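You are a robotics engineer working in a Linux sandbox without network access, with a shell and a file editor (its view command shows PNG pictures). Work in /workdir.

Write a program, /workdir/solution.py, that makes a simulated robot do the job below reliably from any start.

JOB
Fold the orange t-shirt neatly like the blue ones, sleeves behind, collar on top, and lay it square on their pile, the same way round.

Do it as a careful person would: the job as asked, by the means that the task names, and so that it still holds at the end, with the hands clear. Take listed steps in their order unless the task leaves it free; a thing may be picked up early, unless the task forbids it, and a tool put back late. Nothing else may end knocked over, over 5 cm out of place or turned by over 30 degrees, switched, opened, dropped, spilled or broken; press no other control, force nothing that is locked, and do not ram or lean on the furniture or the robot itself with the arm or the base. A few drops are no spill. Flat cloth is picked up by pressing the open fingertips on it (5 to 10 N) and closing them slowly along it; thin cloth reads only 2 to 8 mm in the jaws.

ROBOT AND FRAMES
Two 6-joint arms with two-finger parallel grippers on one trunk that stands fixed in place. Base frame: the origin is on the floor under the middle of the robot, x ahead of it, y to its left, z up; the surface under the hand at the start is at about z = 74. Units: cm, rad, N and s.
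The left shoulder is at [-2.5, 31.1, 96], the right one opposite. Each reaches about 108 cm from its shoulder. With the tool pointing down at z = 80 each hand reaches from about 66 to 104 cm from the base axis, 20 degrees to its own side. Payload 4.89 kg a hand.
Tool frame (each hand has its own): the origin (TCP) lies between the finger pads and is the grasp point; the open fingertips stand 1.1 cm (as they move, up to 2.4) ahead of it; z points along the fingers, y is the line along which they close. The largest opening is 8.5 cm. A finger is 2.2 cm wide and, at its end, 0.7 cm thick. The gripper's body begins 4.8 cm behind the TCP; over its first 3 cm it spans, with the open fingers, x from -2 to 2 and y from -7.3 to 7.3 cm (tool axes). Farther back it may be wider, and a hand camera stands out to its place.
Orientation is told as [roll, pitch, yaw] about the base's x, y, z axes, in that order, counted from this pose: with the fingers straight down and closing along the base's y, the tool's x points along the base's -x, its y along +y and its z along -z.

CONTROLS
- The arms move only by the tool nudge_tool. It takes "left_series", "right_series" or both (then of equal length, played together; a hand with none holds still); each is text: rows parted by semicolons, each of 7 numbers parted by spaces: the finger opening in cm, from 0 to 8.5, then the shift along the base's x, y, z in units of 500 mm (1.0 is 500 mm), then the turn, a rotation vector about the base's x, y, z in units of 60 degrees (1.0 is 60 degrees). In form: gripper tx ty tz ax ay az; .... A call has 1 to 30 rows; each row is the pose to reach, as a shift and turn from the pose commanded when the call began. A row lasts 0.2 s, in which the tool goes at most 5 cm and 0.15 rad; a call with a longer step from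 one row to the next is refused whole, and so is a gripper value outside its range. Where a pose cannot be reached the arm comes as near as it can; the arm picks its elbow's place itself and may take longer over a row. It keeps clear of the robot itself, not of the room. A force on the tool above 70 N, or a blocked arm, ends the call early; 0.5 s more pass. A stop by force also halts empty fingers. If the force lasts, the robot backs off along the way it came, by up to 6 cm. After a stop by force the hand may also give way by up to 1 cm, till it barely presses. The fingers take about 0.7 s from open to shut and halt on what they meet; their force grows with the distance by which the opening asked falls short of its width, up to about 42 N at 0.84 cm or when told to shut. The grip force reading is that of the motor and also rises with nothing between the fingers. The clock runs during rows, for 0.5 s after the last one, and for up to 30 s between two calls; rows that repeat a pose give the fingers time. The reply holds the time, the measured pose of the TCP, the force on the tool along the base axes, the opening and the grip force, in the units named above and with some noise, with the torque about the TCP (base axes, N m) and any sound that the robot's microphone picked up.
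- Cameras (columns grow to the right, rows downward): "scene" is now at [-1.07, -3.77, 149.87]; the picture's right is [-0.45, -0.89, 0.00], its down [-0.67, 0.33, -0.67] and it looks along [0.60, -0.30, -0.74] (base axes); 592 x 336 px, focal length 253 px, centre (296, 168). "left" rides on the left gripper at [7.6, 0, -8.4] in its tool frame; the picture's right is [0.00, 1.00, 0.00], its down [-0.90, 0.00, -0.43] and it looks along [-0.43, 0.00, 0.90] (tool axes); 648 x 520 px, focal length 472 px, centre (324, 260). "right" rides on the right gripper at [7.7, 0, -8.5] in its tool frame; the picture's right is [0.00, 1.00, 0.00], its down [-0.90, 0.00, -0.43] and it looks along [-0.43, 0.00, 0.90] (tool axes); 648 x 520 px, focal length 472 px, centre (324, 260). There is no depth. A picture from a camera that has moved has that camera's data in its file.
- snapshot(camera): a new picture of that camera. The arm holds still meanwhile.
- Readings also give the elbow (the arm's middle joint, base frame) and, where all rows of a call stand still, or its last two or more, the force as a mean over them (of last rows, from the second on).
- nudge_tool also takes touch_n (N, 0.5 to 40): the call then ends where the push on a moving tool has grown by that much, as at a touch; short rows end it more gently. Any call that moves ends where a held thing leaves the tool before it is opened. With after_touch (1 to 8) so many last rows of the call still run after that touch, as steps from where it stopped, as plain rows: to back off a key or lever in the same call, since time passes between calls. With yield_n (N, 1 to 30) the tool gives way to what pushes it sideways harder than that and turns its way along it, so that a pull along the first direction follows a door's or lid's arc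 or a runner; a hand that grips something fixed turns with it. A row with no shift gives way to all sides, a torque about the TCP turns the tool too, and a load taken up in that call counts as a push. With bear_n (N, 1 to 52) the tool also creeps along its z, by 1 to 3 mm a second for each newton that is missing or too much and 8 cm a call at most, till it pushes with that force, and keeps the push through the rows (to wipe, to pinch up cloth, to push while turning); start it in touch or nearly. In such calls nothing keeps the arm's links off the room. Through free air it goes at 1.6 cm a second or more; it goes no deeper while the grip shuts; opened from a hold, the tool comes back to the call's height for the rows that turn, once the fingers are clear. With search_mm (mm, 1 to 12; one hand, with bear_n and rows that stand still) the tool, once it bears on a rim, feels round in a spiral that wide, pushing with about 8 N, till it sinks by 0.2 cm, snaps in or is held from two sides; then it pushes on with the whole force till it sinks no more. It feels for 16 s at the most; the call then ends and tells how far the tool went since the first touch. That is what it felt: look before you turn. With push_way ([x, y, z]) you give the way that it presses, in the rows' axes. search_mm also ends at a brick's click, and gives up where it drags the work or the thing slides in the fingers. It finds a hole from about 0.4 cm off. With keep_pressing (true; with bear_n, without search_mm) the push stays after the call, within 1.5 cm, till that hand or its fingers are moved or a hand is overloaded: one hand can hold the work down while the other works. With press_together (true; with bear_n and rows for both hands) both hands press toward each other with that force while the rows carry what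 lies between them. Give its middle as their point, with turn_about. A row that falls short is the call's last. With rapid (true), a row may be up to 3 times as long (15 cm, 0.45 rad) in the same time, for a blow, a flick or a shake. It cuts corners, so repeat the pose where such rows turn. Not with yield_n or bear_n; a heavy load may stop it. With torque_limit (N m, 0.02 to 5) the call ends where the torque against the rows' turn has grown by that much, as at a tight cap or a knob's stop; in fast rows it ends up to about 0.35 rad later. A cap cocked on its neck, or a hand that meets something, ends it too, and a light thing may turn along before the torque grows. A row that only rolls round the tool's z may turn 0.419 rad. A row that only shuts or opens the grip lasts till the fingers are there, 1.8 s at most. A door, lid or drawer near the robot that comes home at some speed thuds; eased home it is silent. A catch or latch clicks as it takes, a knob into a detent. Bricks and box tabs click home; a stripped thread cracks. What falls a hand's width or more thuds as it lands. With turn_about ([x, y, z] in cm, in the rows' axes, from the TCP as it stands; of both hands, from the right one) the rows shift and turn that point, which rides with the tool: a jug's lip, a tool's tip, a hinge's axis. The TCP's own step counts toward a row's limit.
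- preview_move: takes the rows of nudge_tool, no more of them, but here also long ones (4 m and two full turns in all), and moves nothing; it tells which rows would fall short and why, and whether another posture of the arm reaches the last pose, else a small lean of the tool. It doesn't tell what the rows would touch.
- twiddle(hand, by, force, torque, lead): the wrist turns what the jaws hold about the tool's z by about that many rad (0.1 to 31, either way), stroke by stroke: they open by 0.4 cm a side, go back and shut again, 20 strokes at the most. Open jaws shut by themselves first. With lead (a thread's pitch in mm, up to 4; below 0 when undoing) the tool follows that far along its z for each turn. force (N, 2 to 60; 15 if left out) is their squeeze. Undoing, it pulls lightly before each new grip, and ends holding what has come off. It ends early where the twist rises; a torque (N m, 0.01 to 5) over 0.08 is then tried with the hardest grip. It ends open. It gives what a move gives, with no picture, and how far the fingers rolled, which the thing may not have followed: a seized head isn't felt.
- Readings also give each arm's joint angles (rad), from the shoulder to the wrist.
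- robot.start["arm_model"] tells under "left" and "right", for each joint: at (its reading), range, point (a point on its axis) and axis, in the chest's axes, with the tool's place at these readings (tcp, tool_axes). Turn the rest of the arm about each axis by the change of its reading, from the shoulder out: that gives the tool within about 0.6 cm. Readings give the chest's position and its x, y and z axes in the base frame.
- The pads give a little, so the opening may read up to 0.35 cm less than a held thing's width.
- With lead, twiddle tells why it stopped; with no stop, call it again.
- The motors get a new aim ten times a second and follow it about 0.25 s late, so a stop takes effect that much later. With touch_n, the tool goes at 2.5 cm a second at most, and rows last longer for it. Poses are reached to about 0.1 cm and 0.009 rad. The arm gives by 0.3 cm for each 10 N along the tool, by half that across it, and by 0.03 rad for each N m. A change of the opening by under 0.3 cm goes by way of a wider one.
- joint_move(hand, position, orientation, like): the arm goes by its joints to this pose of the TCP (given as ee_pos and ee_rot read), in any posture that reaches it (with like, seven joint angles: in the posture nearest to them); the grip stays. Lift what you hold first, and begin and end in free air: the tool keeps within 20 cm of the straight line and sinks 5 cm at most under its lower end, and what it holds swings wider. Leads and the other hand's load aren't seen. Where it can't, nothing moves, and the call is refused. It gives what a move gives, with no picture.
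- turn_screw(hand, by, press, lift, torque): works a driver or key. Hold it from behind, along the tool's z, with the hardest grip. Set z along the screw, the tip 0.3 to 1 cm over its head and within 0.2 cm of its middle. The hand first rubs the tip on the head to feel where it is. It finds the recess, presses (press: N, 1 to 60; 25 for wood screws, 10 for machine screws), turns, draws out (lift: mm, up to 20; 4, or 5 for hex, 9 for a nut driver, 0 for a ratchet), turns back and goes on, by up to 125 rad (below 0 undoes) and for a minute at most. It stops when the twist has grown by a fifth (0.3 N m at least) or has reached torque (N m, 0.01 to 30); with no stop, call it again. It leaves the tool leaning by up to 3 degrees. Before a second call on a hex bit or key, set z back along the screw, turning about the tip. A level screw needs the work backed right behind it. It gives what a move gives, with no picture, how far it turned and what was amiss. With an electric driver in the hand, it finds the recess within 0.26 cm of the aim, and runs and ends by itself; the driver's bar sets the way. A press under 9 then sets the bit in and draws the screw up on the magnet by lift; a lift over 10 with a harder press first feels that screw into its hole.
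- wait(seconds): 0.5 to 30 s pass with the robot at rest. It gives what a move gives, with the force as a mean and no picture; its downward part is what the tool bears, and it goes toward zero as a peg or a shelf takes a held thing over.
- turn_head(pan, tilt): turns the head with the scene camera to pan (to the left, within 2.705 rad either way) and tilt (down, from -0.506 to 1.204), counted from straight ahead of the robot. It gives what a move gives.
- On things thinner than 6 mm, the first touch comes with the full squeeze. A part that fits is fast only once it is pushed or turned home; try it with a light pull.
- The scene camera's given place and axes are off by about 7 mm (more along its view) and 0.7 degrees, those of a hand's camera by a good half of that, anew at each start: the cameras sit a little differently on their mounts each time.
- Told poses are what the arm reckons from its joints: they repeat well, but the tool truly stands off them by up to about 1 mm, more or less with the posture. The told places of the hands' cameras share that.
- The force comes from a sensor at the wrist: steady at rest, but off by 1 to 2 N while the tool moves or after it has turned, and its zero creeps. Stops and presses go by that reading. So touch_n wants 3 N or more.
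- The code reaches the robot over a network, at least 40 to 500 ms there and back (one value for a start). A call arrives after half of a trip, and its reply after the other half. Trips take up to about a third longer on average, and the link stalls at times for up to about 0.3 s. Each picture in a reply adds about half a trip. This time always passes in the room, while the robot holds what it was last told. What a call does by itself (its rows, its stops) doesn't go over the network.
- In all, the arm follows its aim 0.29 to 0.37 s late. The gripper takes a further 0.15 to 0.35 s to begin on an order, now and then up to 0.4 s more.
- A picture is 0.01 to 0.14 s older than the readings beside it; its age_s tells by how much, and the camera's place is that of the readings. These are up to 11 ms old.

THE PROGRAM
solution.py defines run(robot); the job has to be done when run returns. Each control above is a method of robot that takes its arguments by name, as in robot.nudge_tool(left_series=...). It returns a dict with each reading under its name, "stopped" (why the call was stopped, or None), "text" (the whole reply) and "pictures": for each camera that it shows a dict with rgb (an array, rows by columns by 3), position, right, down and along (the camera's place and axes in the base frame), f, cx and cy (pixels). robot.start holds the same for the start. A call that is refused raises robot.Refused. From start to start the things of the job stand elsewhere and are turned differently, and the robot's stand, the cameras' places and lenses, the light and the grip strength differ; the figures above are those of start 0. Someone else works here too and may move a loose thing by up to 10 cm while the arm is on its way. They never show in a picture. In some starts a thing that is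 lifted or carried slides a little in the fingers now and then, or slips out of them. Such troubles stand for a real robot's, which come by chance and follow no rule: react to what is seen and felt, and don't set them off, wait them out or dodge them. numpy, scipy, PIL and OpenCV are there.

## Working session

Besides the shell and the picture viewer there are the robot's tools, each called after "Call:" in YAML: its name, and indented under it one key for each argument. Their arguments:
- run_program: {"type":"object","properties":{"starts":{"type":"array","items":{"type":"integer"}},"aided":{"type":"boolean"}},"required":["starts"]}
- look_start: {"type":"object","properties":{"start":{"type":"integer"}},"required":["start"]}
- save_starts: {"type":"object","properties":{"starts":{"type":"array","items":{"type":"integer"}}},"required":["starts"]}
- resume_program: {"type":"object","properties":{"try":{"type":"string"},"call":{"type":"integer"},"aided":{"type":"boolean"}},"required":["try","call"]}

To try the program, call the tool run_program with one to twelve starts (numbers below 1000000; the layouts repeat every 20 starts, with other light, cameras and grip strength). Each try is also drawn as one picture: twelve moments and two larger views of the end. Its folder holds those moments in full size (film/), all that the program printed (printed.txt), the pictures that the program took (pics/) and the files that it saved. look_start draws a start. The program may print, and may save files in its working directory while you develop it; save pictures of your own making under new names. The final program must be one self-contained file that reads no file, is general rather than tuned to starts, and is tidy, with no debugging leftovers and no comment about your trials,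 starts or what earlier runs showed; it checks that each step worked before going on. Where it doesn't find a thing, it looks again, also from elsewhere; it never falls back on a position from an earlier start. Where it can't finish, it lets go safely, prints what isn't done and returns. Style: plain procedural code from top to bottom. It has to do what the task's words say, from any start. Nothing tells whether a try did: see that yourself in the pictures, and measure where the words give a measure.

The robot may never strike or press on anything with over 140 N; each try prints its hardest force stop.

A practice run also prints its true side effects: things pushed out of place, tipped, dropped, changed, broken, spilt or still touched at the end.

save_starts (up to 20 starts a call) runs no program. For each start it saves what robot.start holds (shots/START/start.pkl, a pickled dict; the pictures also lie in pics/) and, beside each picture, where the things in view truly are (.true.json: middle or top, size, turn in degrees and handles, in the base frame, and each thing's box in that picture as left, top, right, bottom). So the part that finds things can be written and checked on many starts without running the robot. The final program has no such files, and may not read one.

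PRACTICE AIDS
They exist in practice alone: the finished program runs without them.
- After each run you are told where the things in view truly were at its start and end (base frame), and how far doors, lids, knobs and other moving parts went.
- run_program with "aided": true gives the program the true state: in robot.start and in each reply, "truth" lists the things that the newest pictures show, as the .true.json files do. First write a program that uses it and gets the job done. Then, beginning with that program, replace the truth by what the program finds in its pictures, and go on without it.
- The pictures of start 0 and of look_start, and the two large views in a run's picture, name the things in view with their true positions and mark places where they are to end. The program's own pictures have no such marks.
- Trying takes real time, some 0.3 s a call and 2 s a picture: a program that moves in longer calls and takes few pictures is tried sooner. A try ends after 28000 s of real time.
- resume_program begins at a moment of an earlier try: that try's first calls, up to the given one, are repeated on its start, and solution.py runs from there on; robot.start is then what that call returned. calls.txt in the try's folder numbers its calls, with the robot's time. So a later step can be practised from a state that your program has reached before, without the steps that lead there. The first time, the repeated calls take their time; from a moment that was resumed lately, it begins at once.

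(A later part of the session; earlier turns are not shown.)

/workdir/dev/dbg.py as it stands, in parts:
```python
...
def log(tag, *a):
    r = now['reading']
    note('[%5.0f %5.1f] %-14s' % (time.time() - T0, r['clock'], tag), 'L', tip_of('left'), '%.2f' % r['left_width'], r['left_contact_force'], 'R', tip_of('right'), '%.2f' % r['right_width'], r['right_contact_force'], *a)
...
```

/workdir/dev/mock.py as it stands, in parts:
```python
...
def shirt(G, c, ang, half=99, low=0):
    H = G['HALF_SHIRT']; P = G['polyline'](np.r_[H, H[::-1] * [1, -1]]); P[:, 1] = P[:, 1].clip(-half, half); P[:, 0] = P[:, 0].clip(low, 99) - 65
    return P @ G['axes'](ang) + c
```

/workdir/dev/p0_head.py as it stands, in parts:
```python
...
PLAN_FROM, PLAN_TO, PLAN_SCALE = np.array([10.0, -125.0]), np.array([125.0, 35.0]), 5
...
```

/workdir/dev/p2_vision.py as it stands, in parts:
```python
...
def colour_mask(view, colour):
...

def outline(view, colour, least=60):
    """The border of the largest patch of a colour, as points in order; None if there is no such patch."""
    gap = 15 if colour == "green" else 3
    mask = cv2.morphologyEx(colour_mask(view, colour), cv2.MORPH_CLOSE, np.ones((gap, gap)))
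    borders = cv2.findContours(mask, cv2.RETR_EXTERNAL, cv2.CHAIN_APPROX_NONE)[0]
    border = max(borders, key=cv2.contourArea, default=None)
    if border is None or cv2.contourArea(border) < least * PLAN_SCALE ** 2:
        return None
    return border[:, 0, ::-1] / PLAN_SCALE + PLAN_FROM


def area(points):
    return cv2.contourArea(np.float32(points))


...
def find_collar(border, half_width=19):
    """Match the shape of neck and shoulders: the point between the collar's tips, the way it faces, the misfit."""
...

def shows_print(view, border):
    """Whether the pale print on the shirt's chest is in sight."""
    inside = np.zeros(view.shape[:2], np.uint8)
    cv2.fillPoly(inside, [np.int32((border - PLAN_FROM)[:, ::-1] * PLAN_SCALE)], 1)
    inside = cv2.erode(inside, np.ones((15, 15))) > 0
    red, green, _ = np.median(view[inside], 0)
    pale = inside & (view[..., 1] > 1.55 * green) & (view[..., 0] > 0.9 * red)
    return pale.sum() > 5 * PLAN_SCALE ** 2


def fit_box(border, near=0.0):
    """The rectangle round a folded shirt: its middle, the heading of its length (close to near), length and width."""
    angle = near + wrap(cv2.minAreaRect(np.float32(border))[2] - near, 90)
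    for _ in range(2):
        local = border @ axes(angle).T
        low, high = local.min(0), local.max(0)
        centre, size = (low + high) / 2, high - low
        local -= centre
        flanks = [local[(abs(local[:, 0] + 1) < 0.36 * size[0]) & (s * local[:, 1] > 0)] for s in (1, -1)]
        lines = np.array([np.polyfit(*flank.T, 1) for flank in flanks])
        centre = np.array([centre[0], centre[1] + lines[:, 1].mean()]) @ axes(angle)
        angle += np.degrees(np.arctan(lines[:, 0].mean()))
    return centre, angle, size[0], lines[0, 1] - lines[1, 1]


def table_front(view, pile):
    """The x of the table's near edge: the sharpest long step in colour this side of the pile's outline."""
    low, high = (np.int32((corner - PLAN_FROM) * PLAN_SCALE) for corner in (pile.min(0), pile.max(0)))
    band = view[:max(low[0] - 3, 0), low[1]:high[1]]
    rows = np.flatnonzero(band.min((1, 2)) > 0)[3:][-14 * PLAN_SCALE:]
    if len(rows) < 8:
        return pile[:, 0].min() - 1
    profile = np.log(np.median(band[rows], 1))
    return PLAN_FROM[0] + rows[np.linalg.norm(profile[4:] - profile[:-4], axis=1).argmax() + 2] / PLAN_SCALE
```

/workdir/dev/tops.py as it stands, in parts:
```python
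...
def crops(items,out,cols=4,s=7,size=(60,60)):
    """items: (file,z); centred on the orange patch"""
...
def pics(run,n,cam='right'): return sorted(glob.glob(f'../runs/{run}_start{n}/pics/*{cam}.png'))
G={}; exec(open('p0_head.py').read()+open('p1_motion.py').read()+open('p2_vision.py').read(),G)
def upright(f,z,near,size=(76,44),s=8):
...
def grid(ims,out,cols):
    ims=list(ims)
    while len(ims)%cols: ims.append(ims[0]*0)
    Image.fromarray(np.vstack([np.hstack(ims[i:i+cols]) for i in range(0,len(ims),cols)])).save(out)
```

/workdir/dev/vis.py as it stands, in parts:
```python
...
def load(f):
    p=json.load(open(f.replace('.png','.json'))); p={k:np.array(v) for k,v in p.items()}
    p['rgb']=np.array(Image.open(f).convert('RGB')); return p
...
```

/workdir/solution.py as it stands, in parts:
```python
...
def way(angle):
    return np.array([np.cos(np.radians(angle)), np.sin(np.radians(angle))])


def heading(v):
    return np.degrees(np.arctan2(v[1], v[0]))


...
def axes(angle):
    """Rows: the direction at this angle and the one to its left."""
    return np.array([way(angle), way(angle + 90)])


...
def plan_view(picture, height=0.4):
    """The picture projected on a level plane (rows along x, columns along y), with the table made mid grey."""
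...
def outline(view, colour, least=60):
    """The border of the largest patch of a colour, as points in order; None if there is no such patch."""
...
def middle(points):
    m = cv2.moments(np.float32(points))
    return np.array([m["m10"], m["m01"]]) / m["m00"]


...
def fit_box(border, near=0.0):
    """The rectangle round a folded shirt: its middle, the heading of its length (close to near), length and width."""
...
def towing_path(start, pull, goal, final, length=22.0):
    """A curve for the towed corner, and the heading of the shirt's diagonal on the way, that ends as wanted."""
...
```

View /tmp/a.png

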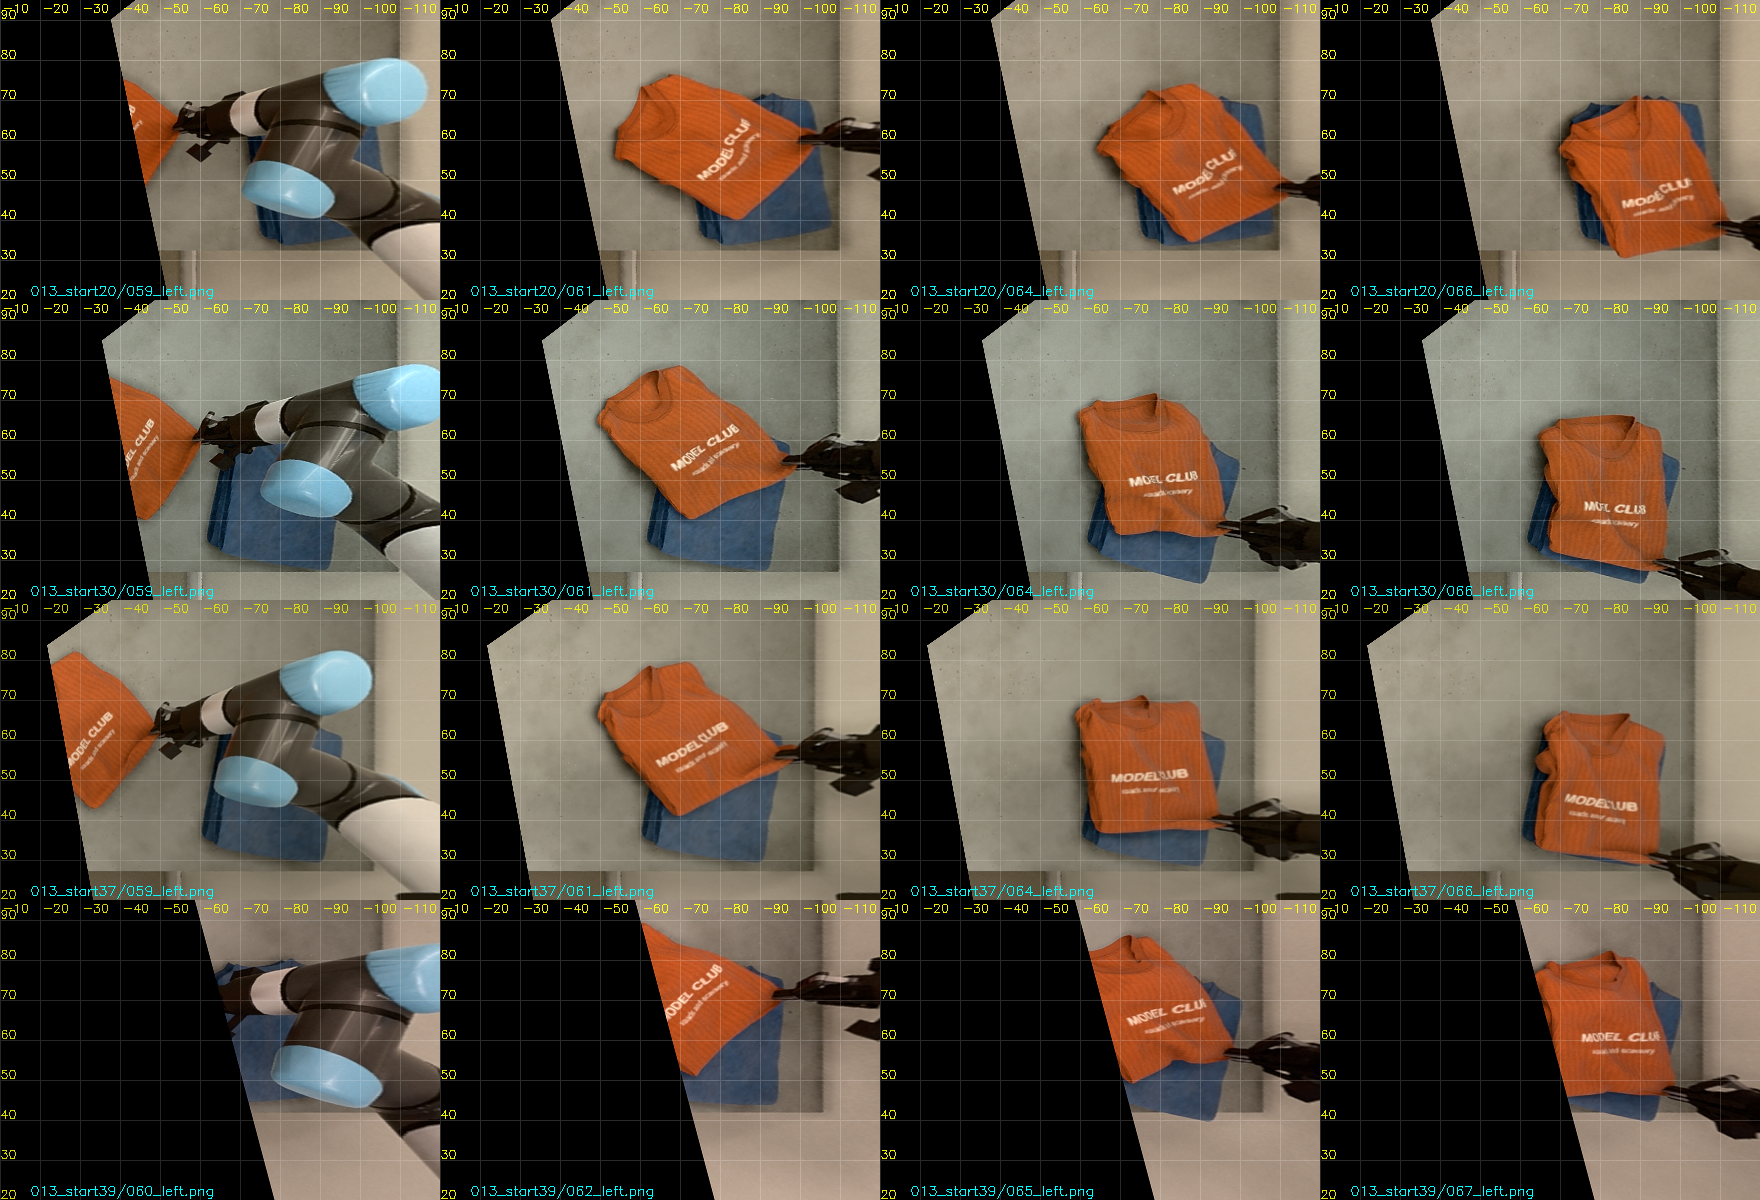

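```bash
cd /workdir/dev; grep -n -A8 "^def trial" s3.py | cut -c1-220; sed -n '/^def tow/,/^def trial/p' s3.py | grep -v '^$' | tail -32 | cut -c1-200; cat > v1.py <<'E'
from tops import *
import os
S=[int(d.split('start')[1]) for d in sorted(glob.glob('../runs/012_start*')) if '] end' in open(d+'/log.txt').read()]
print(S,[ [os.path.basename(f)[:3] for f in pics('012',n)] for n in S[:2]])
grid([upright(pics('012',n)[k],z,a,size=(48,40),s=5) for k,z,a in ((-2,2,60),(-1,5.3,0)) for n in S],'/tmp/b.png',len(S))
E
python3 v1.py
```

```text
218:def trial(n):
219-    hem_across, bite, along, back, H, height = {
220-        0: (1, 3, 1, 35, 20, 8), 1: (0, 3, 1, 30, 16, 8), 2: (1, 2.6, 0, 35, 20, 11), 3: (1, 3, 1, 25, 24, 11),
221-        4: (0, 2.6, 0, 25, 24, 8), 8: (1, 3, 1, None, 0, 8), 9: (1, 3, 1, 35, 23, 8), 19: (0, 3, 1, 30, 20, 14), 10: (1, 2.6, 0, None, 0, 11),
222-        7: (1, 2.6, 1, 35, 14, 11), 16: (0, 3, 1, None, 0, 14), 12: (1, 3, 0, 32, 17, 8)}[n]
223-    note(n, hem_across, bite, along, back, H, height)
224-    room, heap = survey(); log('survey', room['front'], room['left'])
225-    open_out(room, heap)
226-    view, border = overview()
        together(at(0, 38), step=3.5); peek()
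        end = np.array([62, room["left"] - 36])
        def at(s, h):
            return pair(end - s * way(40), 130, span, h, (yaw + 40 - angle,) * 2, least=0)
        together(at(-30, 35), at(-14, 19), at(7, 2.5), step=3); log('tucked')
        angle = 40
    else:
        hem = -back + 29.5 - H + 4
        together(at(-back / 2 + 4, H - 2), at(-back, H), step=3); log('back'); peek()
        together(at(hem + 18, min(H, 18)), step=3); log('over'); peek()
        together(at(hem + 27, 10), at(hem + 32, 2.5), step=3); log('tucked')
    if along:
        travel({h: [shifted(h, np.r_[-out * way(angle), up], 4.5) for out, up in [(0.2, 0), (0.5, 0), (1, 0), (1.5, 0.2), (2, 2), (2, 10)]] for h in HANDS})
    else:
        let_go({h: angle + SIDE[h] * 90 for h in HANDS})
    return (tip_of("left") + tip_of("right"))[:2] / 2 + 19 * way(angle), angle
def tow(room, box, border, height):
    goal = fit_box(room["pile"]); note('goal', *goal)
    pull = box[1] - 142
    corner = farthest(border, way(box[1] - 135))
    spot = corner - 5 * way(pull)
    pinch({"right": (spot, pull + 180, pull + 90)}, opening=7, surface=0.7, tilt=12); log('corner')
    target = on(goal, -goal[2] / 2, -goal[3] / 2) - 4.5 * way(goal[1] - 142)
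    path, pulls = towing_path(spot, pull, target, goal[1] - 142); note('path', path[::10], np.array(pulls[::-10]))
    poses = [pose("right", p, height if np.linalg.norm(p - target) > 1 else 6, a + 90) for i, (p, a) in enumerate(zip(path[::-3][::-1], pulls[::-3][::-1]))]
    travel({"left": [pose("left", (62, -10), 50, -75, 8.5, least=25, toward=-90)]})
    for part in (poses[:-14], poses[-14:-9], poses[-9:-4], poses[-4:]):
        travel({"right": part}, step=3.5); peek('left'); log('towing')
    let_go({"right": goal[1] - 142}, 5)
    border = outline(plan_view(look_down_at(goal[0], 5), 5), "orange")
    log('end', *fit_box(border))
def trial(n):
[0, 1, 10, 16, 19, 2, 3, 4, 7, 8] [['000', '002', '005', '025', '034', '048', '061', '078'], ['000', '002', '005', '025', '034', '049', '062', '079']]
```

View /tmp/b.png

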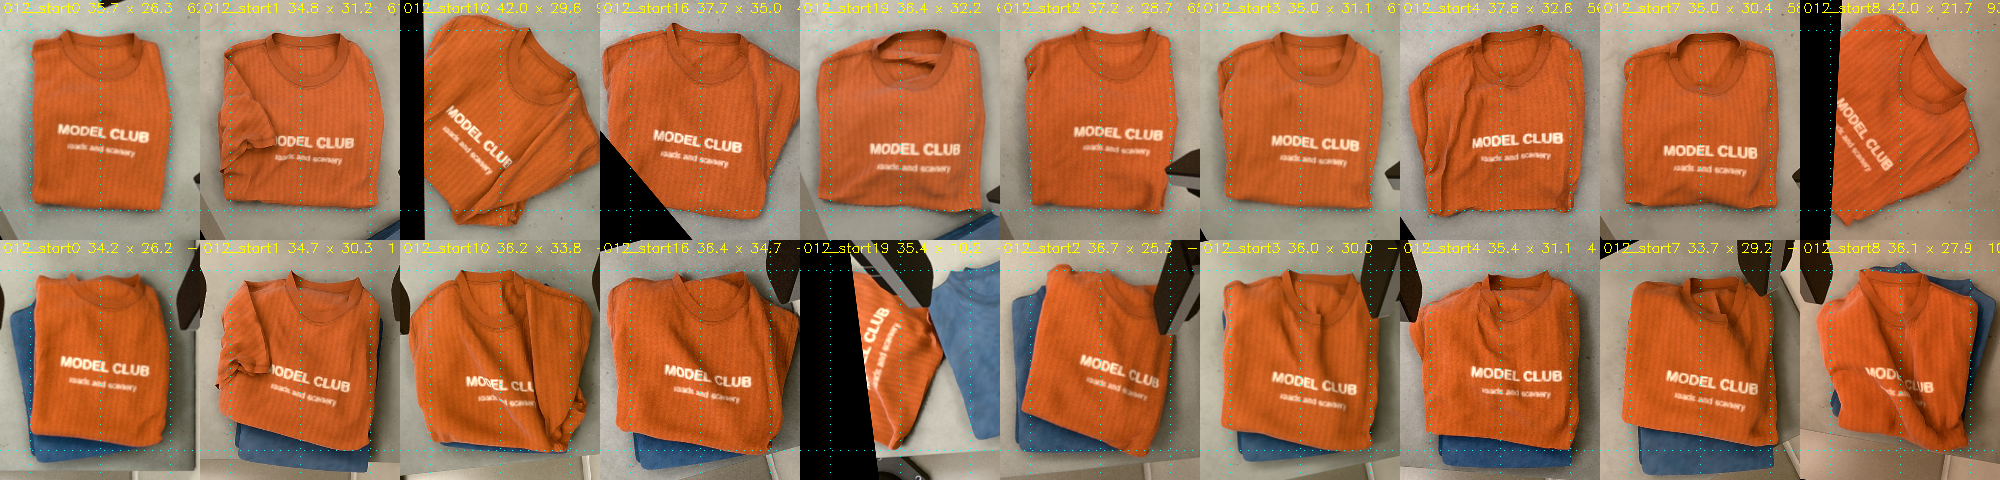

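```bash
cd /workdir/dev; cat > v1.py <<'E'
from tops import *
S=[20,30,33,35,37,39]
crops([(pics('013',n,'left')[2],76) for n in S]+[(pics('013',34)[7],76)],'/tmp/a.png',cols=4,s=6,size=(60,60))
E
python3 v1.py
```

```text
(no output)
```

View /tmp/a.png

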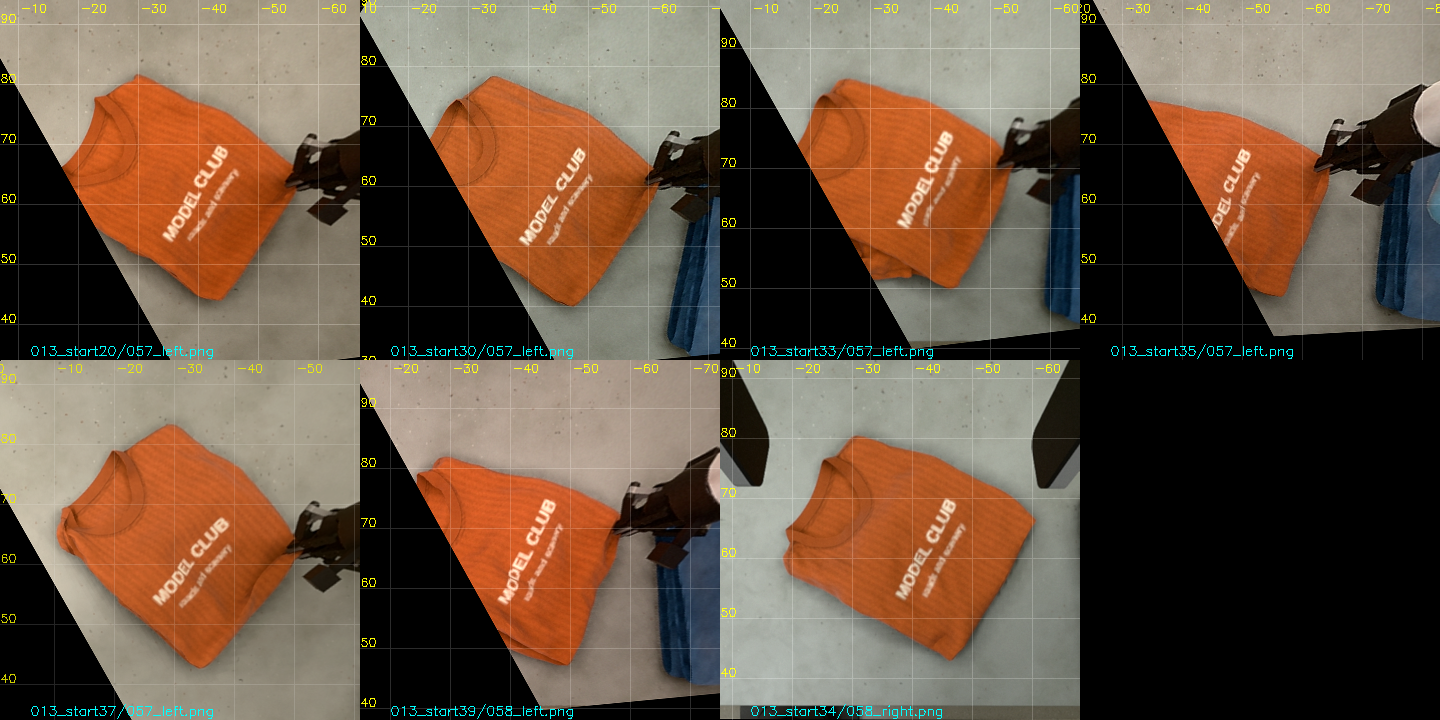

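View /workdir/runs/013_start37/film.png

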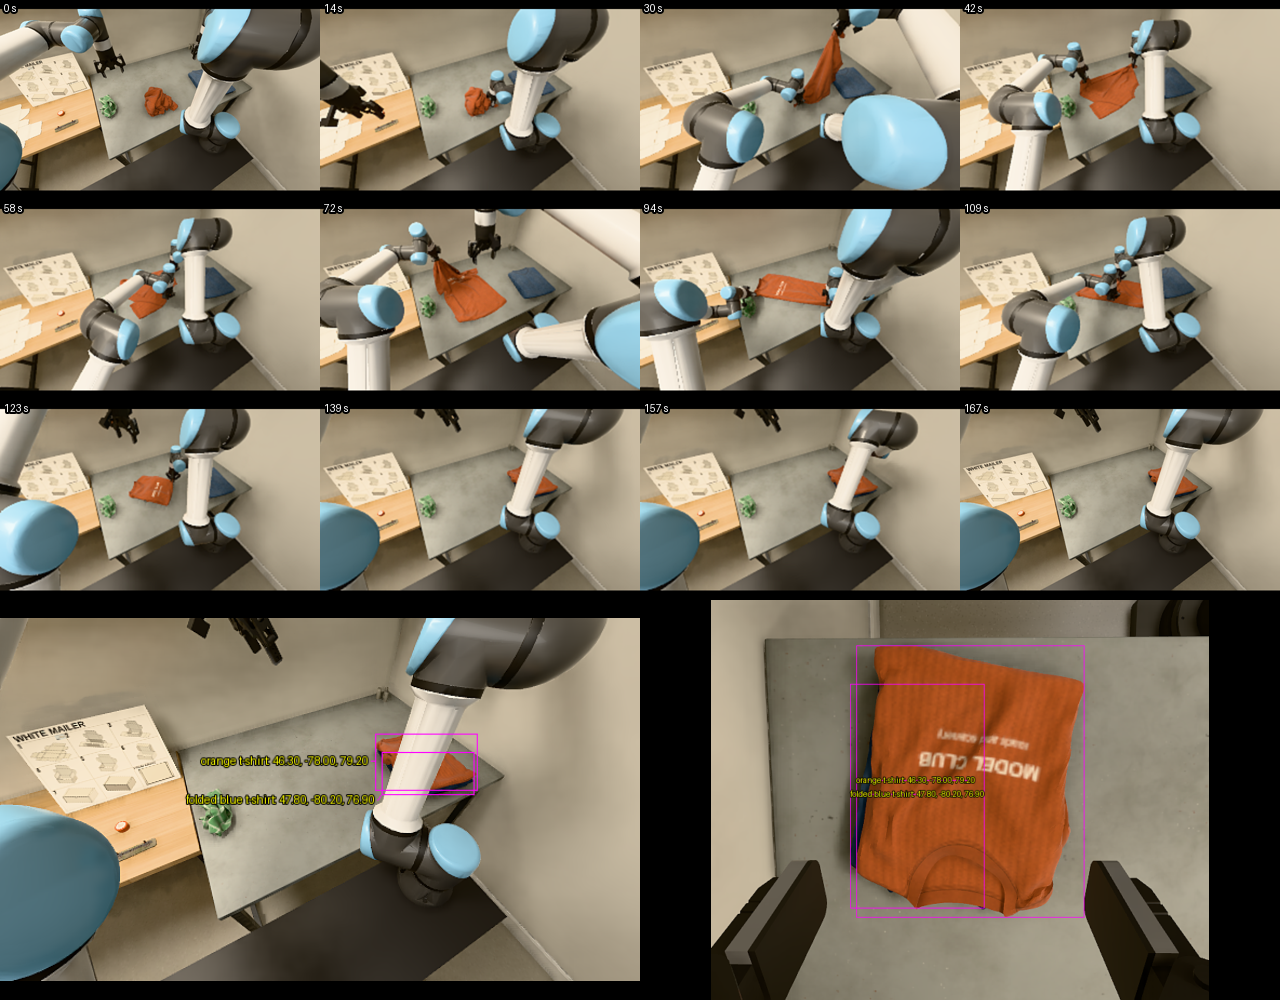

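```bash
cd /workdir/dev; ls ../runs/013_start33/film; cat > v1.py <<'E'
from tops import *
R=[('013',33),('012',1),('013',34),('013',35)]
ims=[]
for k in (3,4,5):
    for r,n in R:
        im=load(pics(r,n)[k])['rgb'][::-1,::-1]
        if k==3: im=im[130:430,130:504]
        ims.append(cv2.resize(im,(430,345)))
grid(ims,'/tmp/a.png',4)
E
python3 v1.py
```

```text
00_0s.png
01_15s.png
02_29s.png
03_45s.png
04_56s.png
05_73s.png
06_87s.png
07_101s.png
08_118s.png
09_133s.png
10_149s.png
11_165s.png
```

View /tmp/a.png

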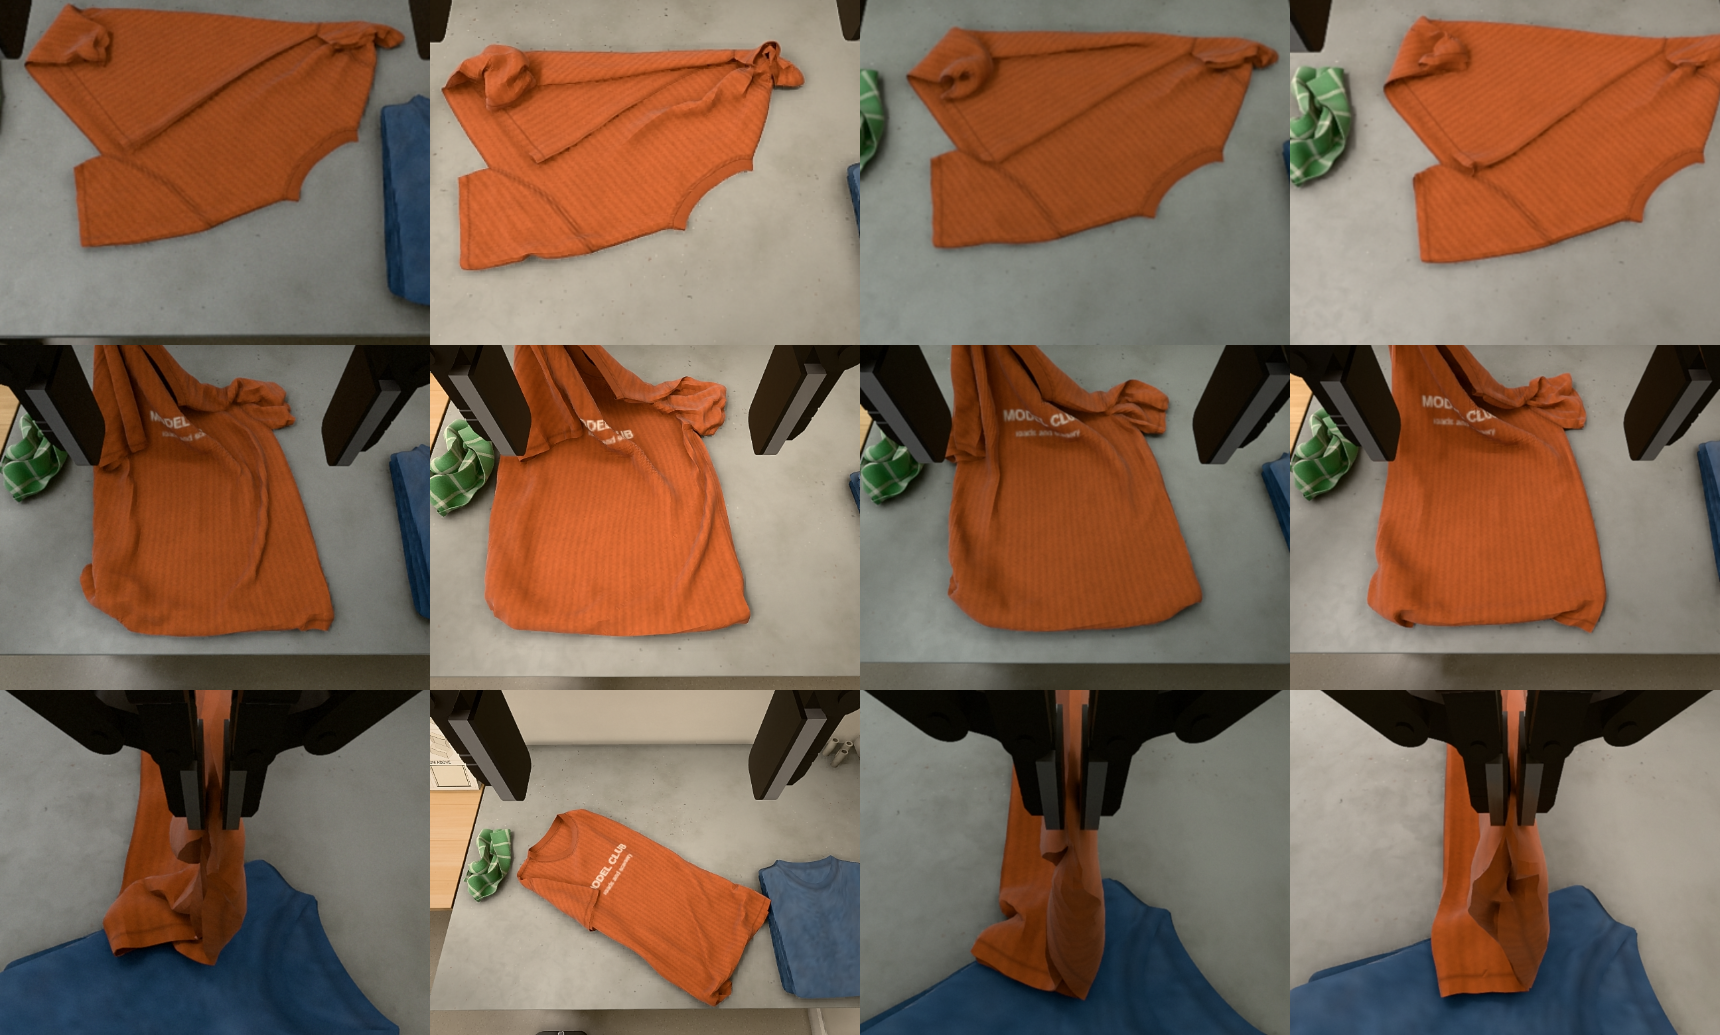

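```bash
cd /workdir/dev; cat > fit2.py <<'E'
from tops import *
H={}; exec(open('../solution.py').read(),H); globals().update({k:H[k] for k in 'way heading wrap towing_path outline plan_view middle fit_box axes'.split()})
D={20:((45.3,-41.6),(62.7,-54.5),56.7,(52.1,-89.6),8.9),30:((42.2,-46.2),(60.5,-59.6),46.6,(46.9,-80.8),-10.2),33:((52.5,-43.1),(70.4,-52.5),52.1,(60.7,-76.1),-4.2),
34:((45.8,-46.1),(65.9,-57.4),64.5,(55.9,-83.5),4.4),35:((48.2,-54.9),(66.1,-63.3),30.1,(57.7,-90.5),-4.9),37:((44.8,-34),(61.9,-49.1),46.9,(48,-79.2),-9.3),39:((50.7,-48.8),(70.1,-58),49.3,(62.8,-80.8),4.6)}
for n,(l,r,a,g,ga) in D.items():
    l,r,g=map(np.array,(l,r,g)); ang=heading(l-r)-90; c0=(l+r)/2+16.3*way(ang)
    if n==34: r=np.array([65.7,-55.5])
    t=g+19*way(ga-143); path,pulls=towing_path(r,a-143,t,ga-143)
    b=outline(plan_view(load(pics('013',n)[-3]),5.3),'orange'); c=middle(b); box=fit_box(b,0)
    out=[]
    for L in (20,22,25,28):
        p0=heading(r-c0); tail=r-L*way(p0)
        for p in path: p1=heading(p-tail); tail=p-L*way(p1)
        out.append(round(p1-heading(t-c),1))
    print(n,'start rel',round(heading(r-c0)-ang,1),round(np.linalg.norm(r-c0),1),'end rel flank',round(heading(t-c)-box[1],1),round(np.linalg.norm(t-c),1),'centroid',((c-box[0])@axes(box[1]).T).round(1),'model-real',out)
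import pickle
s=pickle.load(open('../shots/0/start.pkl','rb')); print([j['range'] for j in s['arm_model']['left']['joints']] if 'joints' in s['arm_model']['left'] else s['arm_model']['left'])
E
python3 fit2.py
```

```text
20 start rel -146.4 19.6 end rel flank -148.2 19.0 centroid [-0.4 -0.3] model-real [np.float64(-12.3), np.float64(-9.6), np.float64(-6.0), np.float64(-3.0)]
30 start rel -145.2 19.9 end rel flank -150.7 19.7 centroid [-0.1 -0.4] model-real [np.float64(-5.8), np.float64(-2.4), np.float64(2.3), np.float64(6.5)]
33 start rel -148.2 19.2 end rel flank -149.5 19.2 centroid [ 0.1 -0.4] model-real [np.float64(-6.4), np.float64(-2.7), np.float64(2.3), np.float64(6.7)]
34 start rel -144.7 18.1 end rel flank -144.9 17.8 centroid [-0.5 -0.1] model-real [np.float64(-4.7), np.float64(-1.3), np.float64(3.1), np.float64(7.0)]
35 start rel -148.8 19.1 end rel flank -149.1 19.6 centroid [-0.7 -0.1] model-real [np.float64(-0.9), np.float64(2.9), np.float64(8.0), np.float64(12.5)]
37 start rel -145.0 19.9 end rel flank -143.9 19.1 centroid [-0.1 -0.1] model-real [np.float64(-7.8), np.float64(-4.5), np.float64(-0.1), np.float64(3.9)]
39 start rel -146.6 19.5 end rel flank -147.0 18.9 centroid [-0.6 -0.3] model-real [np.float64(-1.5), np.float64(2.0), np.float64(6.7), np.float64(10.8)]
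{'at': [0.66096, 0.31241, 0.0, 1.26955, 1.58214, 1.57097, 0.66096], 'range': [[-2.96706, 2.96706], [-1.65806, 1.95477], [0.0, 0.0], [0.03491, 2.86234], [-1.15192, 4.76475], [-2.96706, 2.96706], [-3.05433, 3.05433]], 'point': [[6.0, 42.0, 0.0], [-2.47, 31.11, 0.0], [-2.47, 31.11, 0.0], [15.88, 33.43, 40.44], [46.83, 9.37, 40.01], [39.03, -0.66, 40.01], [46.93, -6.79, 30.01]], 'axis': [[0.0, 0.0, -1.0], [0.6138, 0.7894, 0.0], [0.0, 0.0, 0.0], [0.6138, 0.7894, 0.0], [-0.6138, -0.7894, 0.0], [0.7894, -0.6138, 0.0002], [-0.0003, -0.0001, 1.0]], 'slides': [False, False, False, False, False, False, False], 'tcp': [46.93, -6.79, 15.8], 'tool_axes': [[-1.0, 0.0, -0.0003], [0.0, 1.0, 0.0001], [0.0003, 0.0001, -1.0]]}
```

```bash
cd /workdir/dev; cat > v1.py <<'E'
from tops import *
ims=[]
for n in (20,30,33,34,35,37,39):
    im=load(pics('013',n)[4])['rgb'][::-1,::-1][:300,60:460].copy(); cv2.putText(im,str(n),(5,290),0,.7,(0,255,255),2); ims.append(im)
for f in ['013_start33/film/05_73s.png','013_start37/film/05_72s.png']+[sorted(glob.glob('../runs/013_start%d/film/*'%n))[5][8:] for n in (20,30,35)]:
    im=np.array(Image.open('../runs/'+f).convert('RGB')); h,w=im.shape[:2]; print(f,h,w)
    ims.append(cv2.resize(im[int(h*.15):int(h*.68),int(w*.25):int(w*.65)],(400,300),interpolation=cv2.INTER_CUBIC))
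grid(ims,'/tmp/a.png',4)
E
python3 v1.py; for n in 20 30 33 34 35 37 39; do grep -E "hanging|semi" ../runs/013_start$n/log.txt | cut -c1-25 | tr '\n' ' '; ls ../runs/013_start$n/film | sed -n 5,7p | tr '\n' ' '; echo; done
```

```text
013_start33/film/05_73s.png 400 640
013_start37/film/05_72s.png 400 640
013_start20/film/05_76s.png 400 640
013_start30/film/05_74s.png 400 640
013_start35/film/05_79s.png 400 640
[  783  67.3] hanging     [  846  71.9] semi        04_58s.png 05_76s.png 06_90s.png 
[  760  65.2] hanging     [  814  69.8] semi        04_56s.png 05_74s.png 06_97s.png 
[  675  65.4] hanging     [  731  69.6] semi        04_56s.png 05_73s.png 06_87s.png 
[  717  67.6] hanging     [  769  72.2] semi        04_68s.png 05_84s.png 06_100s.png 
[  724  70.7] hanging     [  784  75.3] semi        04_61s.png 05_79s.png 06_104s.png 
[  759  63.1] hanging     [  815  67.5] semi        04_58s.png 05_72s.png 06_94s.png 
[  829  73.0] hanging     [  891  78.6] semi        04_62s.png 05_79s.png 06_99s.png 
```

View /tmp/a.png

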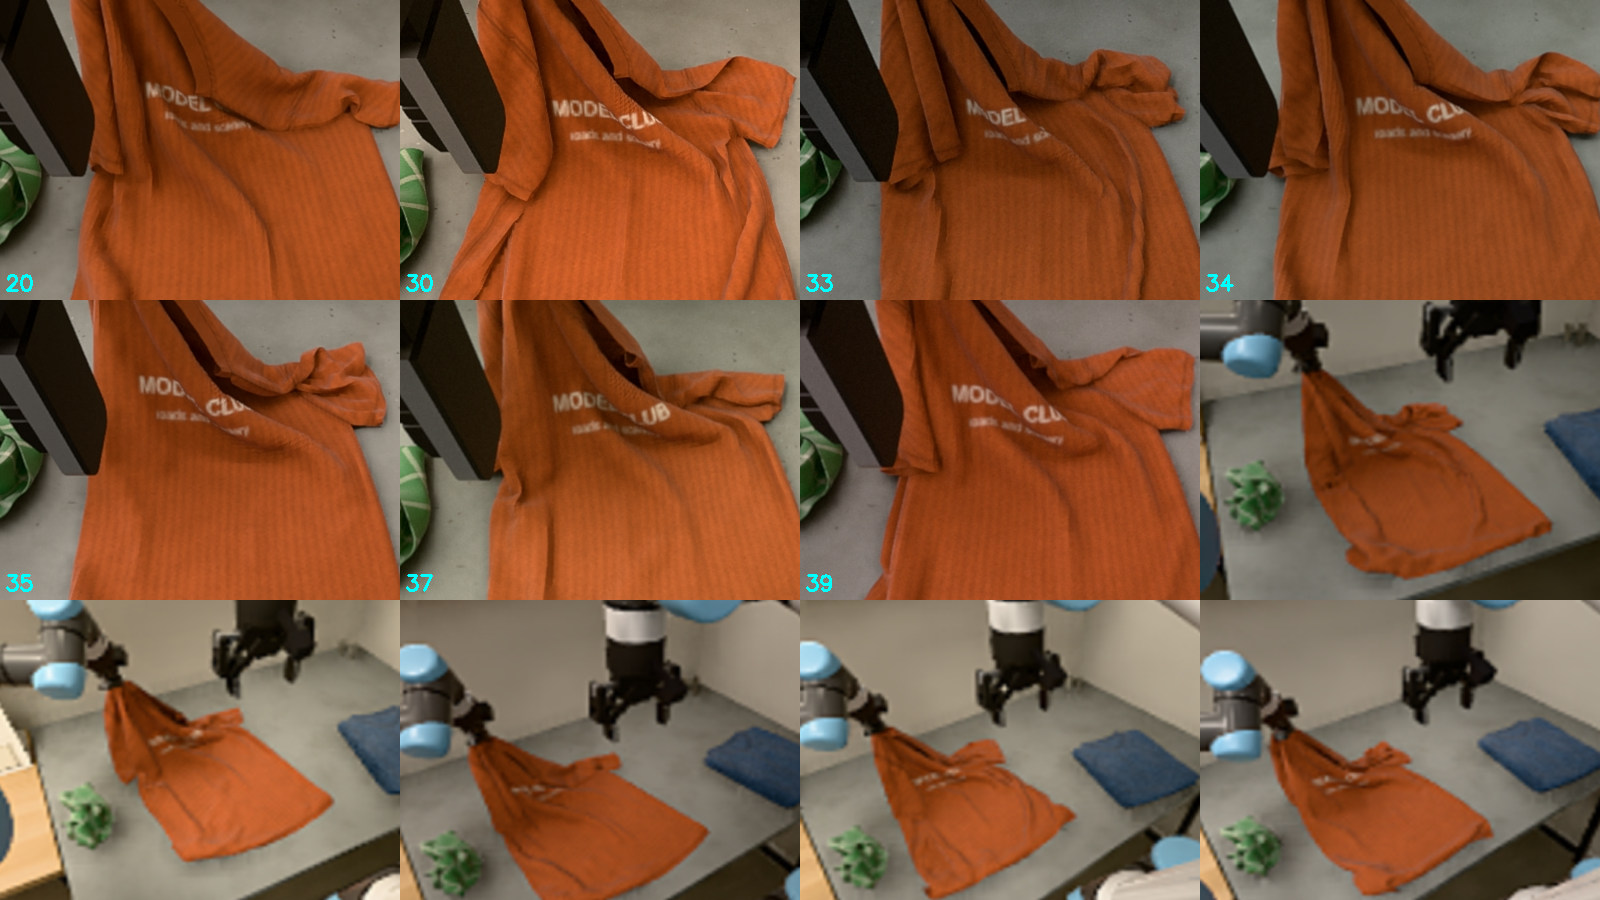

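```bash
cd /workdir/dev; python3 - <<'E'
s=open('p2_vision.py').read()
old=s[s.index('def outline('):s.index('def area(')]
new='''def outline(view, *colours, least=60):
    """The border of the largest patch of these colours, as points in order; None if there is no such patch."""
    gap = 15 if "green" in colours else 1 + 2 * len(colours)
    mask = np.max([colour_mask(view, colour) for colour in colours], 0)
    mask = cv2.morphologyEx(mask, cv2.MORPH_CLOSE, np.ones((gap, gap)))
    borders = cv2.findContours(mask, cv2.RETR_EXTERNAL, cv2.CHAIN_APPROX_NONE)[0]
    border = max(borders, key=cv2.contourArea, default=None)
    if border is None or cv2.contourArea(border) < least * PLAN_SCALE ** 2:
        return None
    return border[:, 0, ::-1] / PLAN_SCALE + PLAN_FROM


def pixels(points):
    return np.int32(np.round((points - PLAN_FROM) * PLAN_SCALE))


def touching(mask, points, within):
    """For each point, whether it is this near to the mask."""
    size = 1 + 2 * int(within * PLAN_SCALE)
    return cv2.dilate(np.uint8(mask), np.ones((size, size)))[tuple(pixels(points).T)] > 0


def depth_in(border, points):
    """How far each point lies inside a border; below zero outside it."""
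    border = np.float32(border[::4])
    return np.array([cv2.pointPolygonTest(border, tuple(point), True) for point in points])


'''
s=s.replace(old,new)
old=s[s.index('def shows_print('):s.index('def fit_box(')]
new='''def find_print(view, border):
    """The points of the pale print on the shirt's chest; None if it is not in sight."""
    inside = np.zeros(view.shape[:2], np.uint8)
    cv2.fillPoly(inside, [pixels(border)[:, ::-1].copy()], 1)
    inside = cv2.erode(inside, np.ones((15, 15))) > 0
    red, green, _ = np.median(view[inside], 0)
    pale = np.argwhere(inside & (view[..., 1] > 1.55 * green) & (view[..., 0] > 0.9 * red))
    return pale / PLAN_SCALE + PLAN_FROM if len(pale) > 5 * PLAN_SCALE ** 2 else None


'''
s=s.replace(old,new)
s=s.replace('''    low, high = (np.int32((corner - PLAN_FROM) * PLAN_SCALE) for corner in (pile.min(0), pile.max(0)))
''','''    low, high = pixels(pile.min(0)), pixels(pile.max(0))
''')
s+='''def follow_pile(view, pile):
    """The pile's outline, shifted and turned to match what shows of the pile from under the shirt."""
    seen = outline(view, "blue", "orange")[::4]
    seen = seen[~touching(view.max(2) == 0, seen, 0.8) & (depth_in(pile, seen) > -15)]
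    bare = ~touching(colour_mask(view, "orange"), seen, 0.4)
    centre = middle(pile)

    def gaps(move):
        depth = depth_in(pile, (seen - centre - move[:2]) @ axes(move[2]).T + centre)
        return np.r_[depth[bare], np.maximum(depth[~bare], 0), move * [0.5, 0.5, 0.2]]

    move = least_squares(lambda x: gaps(x - 100), np.full(3, 100.0), diff_step=1e-3, x_scale=[1, 1, 3],
                         loss="soft_l1", f_scale=0.5, max_nfev=25).x - 100
    return (pile - centre) @ axes(move[2]) + centre + move[:2]


'''
open('p2_vision.py','w').write(s)
E
cat > t3.py <<'E'
from tops import *
import time
globals().update(G)
T={20:(0,-2.2,-7),30:(-2.4,-1.3,-6),33:(-.1,0,0),34:None,35:None,37:(-.7,-.5,-1),39:(-3.3,-5.3,-19)}
for n in T:
    P=pics('013',n); pile=outline(plan_view(load(P[2]),3),'blue'); b0=fit_box(pile)
    for k in (-3,-1):
        t=time.time(); b=fit_box(follow_pile(plan_view(load(P[k]),3),pile)); print(n,(b[0]-b0[0]).round(1),round(b[1]-b0[1],1),T[n],round(time.time()-t,2))
for r,n,k in [('013',n,6) for n in T]+[('012',n,5) for n in (0,1,2,3,4,7,8,10,16,19)]:
    v=plan_view(load(pics(r,n)[k]),1); b=outline(v,'orange'); box=fit_box(b,60); L=(b-box[0])@axes(box[1]).T
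    pr=(find_print(v,b)-box[0])@axes(box[1]).T; c=find_collar(b,10)
    print(r,n,'w %.1f l %.1f stick up %.1f low %.1f | print mid %.1f width %.1f from top %.1f| collar %.1f %.0f fit %.2f'%(box[3],box[2],abs(L[L[:,0]>-5,1]).max()-box[3]/2,abs(L[:,1]).max()-box[3]/2,(pr[:,1].max()+pr[:,1].min())/2,np.ptp(pr[:,1]),box[2]/2-pr[:,0].mean(),((c[0]-box[0])@axes(box[1]).T)[1],c[1]-box[1],c[2]))
E
python3 t3.py
```

```text
20 [-0.5 -1.2] -2.8 (0, -2.2, -7) 0.14
20 [ 0.1 -2.2] -7.2 (0, -2.2, -7) 0.13
30 [-2.3 -1.3] -6.6 (-2.4, -1.3, -6) 0.13
30 [-2.3 -1.3] -6.6 (-2.4, -1.3, -6) 0.12
33 [0.1 0.1] 0.1 (-0.1, 0, 0) 0.11
33 [-0.2 -0.1] -0.2 (-0.1, 0, 0) 0.11
34 [-0.9 -1.6] -6.5 None 0.12
34 [-1.2 -1.7] -6.1 None 0.11
35 [-2.2 -1.9] -9.7 None 0.12
35 [-2.2 -1.9] -9.8 None 0.1
37 [-0.5 -0.3] -2.7 (-0.7, -0.5, -1) 0.11
37 [-0.6 -0.2] -2.4 (-0.7, -0.5, -1) 0.12
39 [-3.2 -5.4] -18.5 (-3.3, -5.3, -19) 0.13
39 [-3.2 -5.4] -18.4 (-3.3, -5.3, -19) 0.14
013 20 w 25.4 l 67.1 stick up 2.1 low 2.1 | print mid 0.2 width 17.0 from top 22.8| collar -14.1 -89 fit 0.45
013 30 w 26.5 l 67.3 stick up 1.3 low 1.8 | print mid 0.3 width 17.6 from top 23.6| collar -14.7 -82 fit 0.38
013 33 w 25.2 l 66.6 stick up 2.5 low 2.5 | print mid -2.4 width 15.3 from top 23.5| collar 13.8 101 fit 0.49
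013 34 w 26.9 l 67.7 stick up 0.6 low 0.9 | print mid -0.4 width 17.4 from top 24.1| collar -14.7 -86 fit 0.42
013 35 w 24.1 l 68.3 stick up 2.3 low 3.3 | print mid 0.6 width 17.4 from top 22.9| collar 2.5 -0 fit 0.27
013 37 w 26.9 l 67.6 stick up 1.2 low 1.2 | print mid 2.2 width 17.5 from top 22.9| collar 5.2 3 fit 0.44
013 39 w 25.6 l 67.9 stick up 0.6 low 0.9 | print mid -0.4 width 17.7 from top 23.1| collar 1.0 2 fit 0.22
012 0 w 25.5 l 65.3 stick up 2.1 low 2.1 | print mid -0.6 width 17.7 from top 22.5| collar -14.0 -85 fit 0.34
012 1 w 29.9 l 66.8 stick up 0.8 low 1.3 | print mid -2.0 width 15.7 from top 24.2| collar 3.0 -179 fit 0.41
012 2 w 27.3 l 67.2 stick up 1.4 low 1.4 | print mid -3.5 width 17.5 from top 23.5| collar -2.0 4 fit 0.34
012 3 w 28.2 l 68.5 stick up 1.7 low 1.7 | print mid -2.7 width 17.6 from top 23.9| collar -14.5 -90 fit 0.42
012 4 w 29.4 l 66.5 stick up 0.9 low 2.2 | print mid -2.5 width 18.1 from top 24.5| collar 15.7 81 fit 0.46
012 7 w 28.4 l 68.3 stick up 1.8 low 1.8 | print mid -1.6 width 18.6 from top 25.4| collar -0.4 -179 fit 0.51
012 8 w 27.3 l 65.6 stick up 0.7 low 0.7 | print mid -1.7 width 17.4 from top 23.7| collar -14.5 -92 fit 0.43
012 10 w 28.0 l 65.5 stick up 1.2 low 1.2 | print mid -2.1 width 17.3 from top 24.7| collar -15.1 -84 fit 0.39
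012 16 w 29.7 l 68.0 stick up 1.7 low 1.9 | print mid -1.1 width 18.9 from top 24.7| collar -16.1 -82 fit 0.41
012 19 w 29.4 l 66.4 stick up 1.6 low 1.6 | print mid -2.6 width 17.6 from top 25.3| collar -14.5 -93 fit 0.46
```

Call:
save_starts:
  starts: [40,41,42,43,44,45,46,47,48,49,50,51,52,53,54,55,56,57,58,59]

```text
shots/40: start.pkl, pics/000_scene.true.json, pics/000_right.true.json, pics/000_left.true.json
shots/41: start.pkl, pics/000_scene.true.json, pics/000_right.true.json, pics/000_left.true.json
shots/42: start.pkl, pics/000_scene.true.json, pics/000_right.true.json, pics/000_left.true.json
shots/43: start.pkl, pics/000_scene.true.json, pics/000_right.true.json, pics/000_left.true.json
shots/44: start.pkl, pics/000_scene.true.json, pics/000_right.true.json, pics/000_left.true.json
shots/45: start.pkl, pics/000_scene.true.json, pics/000_right.true.json, pics/000_left.true.json
shots/46: start.pkl, pics/000_scene.true.json, pics/000_right.true.json, pics/000_left.true.json
shots/47: start.pkl, pics/000_scene.true.json, pics/000_right.true.json, pics/000_left.true.json
shots/48: start.pkl, pics/000_scene.true.json, pics/000_right.true.json, pics/000_left.true.json
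shots/49: start.pkl, pics/000_scene.true.json, pics/000_right.true.json, pics/000_left.true.json
shots/50: start.pkl, pics/000_scene.true.json, pics/000_right.true.json, pics/000_left.true.json
shots/51: start.pkl, pics/000_scene.true.json, pics/000_right.true.json, pics/000_left.true.json
shots/52: start.pkl, pics/000_scene.true.json, pics/000_right.true.json, pics/000_left.true.json
shots/53: start.pkl, pics/000_scene.true.json, pics/000_right.true.json, pics/000_left.true.json
shots/54: start.pkl, pics/000_scene.true.json, pics/000_right.true.json, pics/000_left.true.json
shots/55: start.pkl, pics/000_scene.true.json, pics/000_right.true.json, pics/000_left.true.json
shots/56: start.pkl, pics/000_scene.true.json, pics/000_right.true.json, pics/000_left.true.json
shots/57: start.pkl, pics/000_scene.true.json, pics/000_right.true.json, pics/000_left.true.json
shots/58: start.pkl, pics/000_scene.true.json, pics/000_right.true.json, pics/000_left.true.json
shots/59: start.pkl, pics/000_scene.true.json, pics/000_right.true.json, pics/000_left.true.json
```

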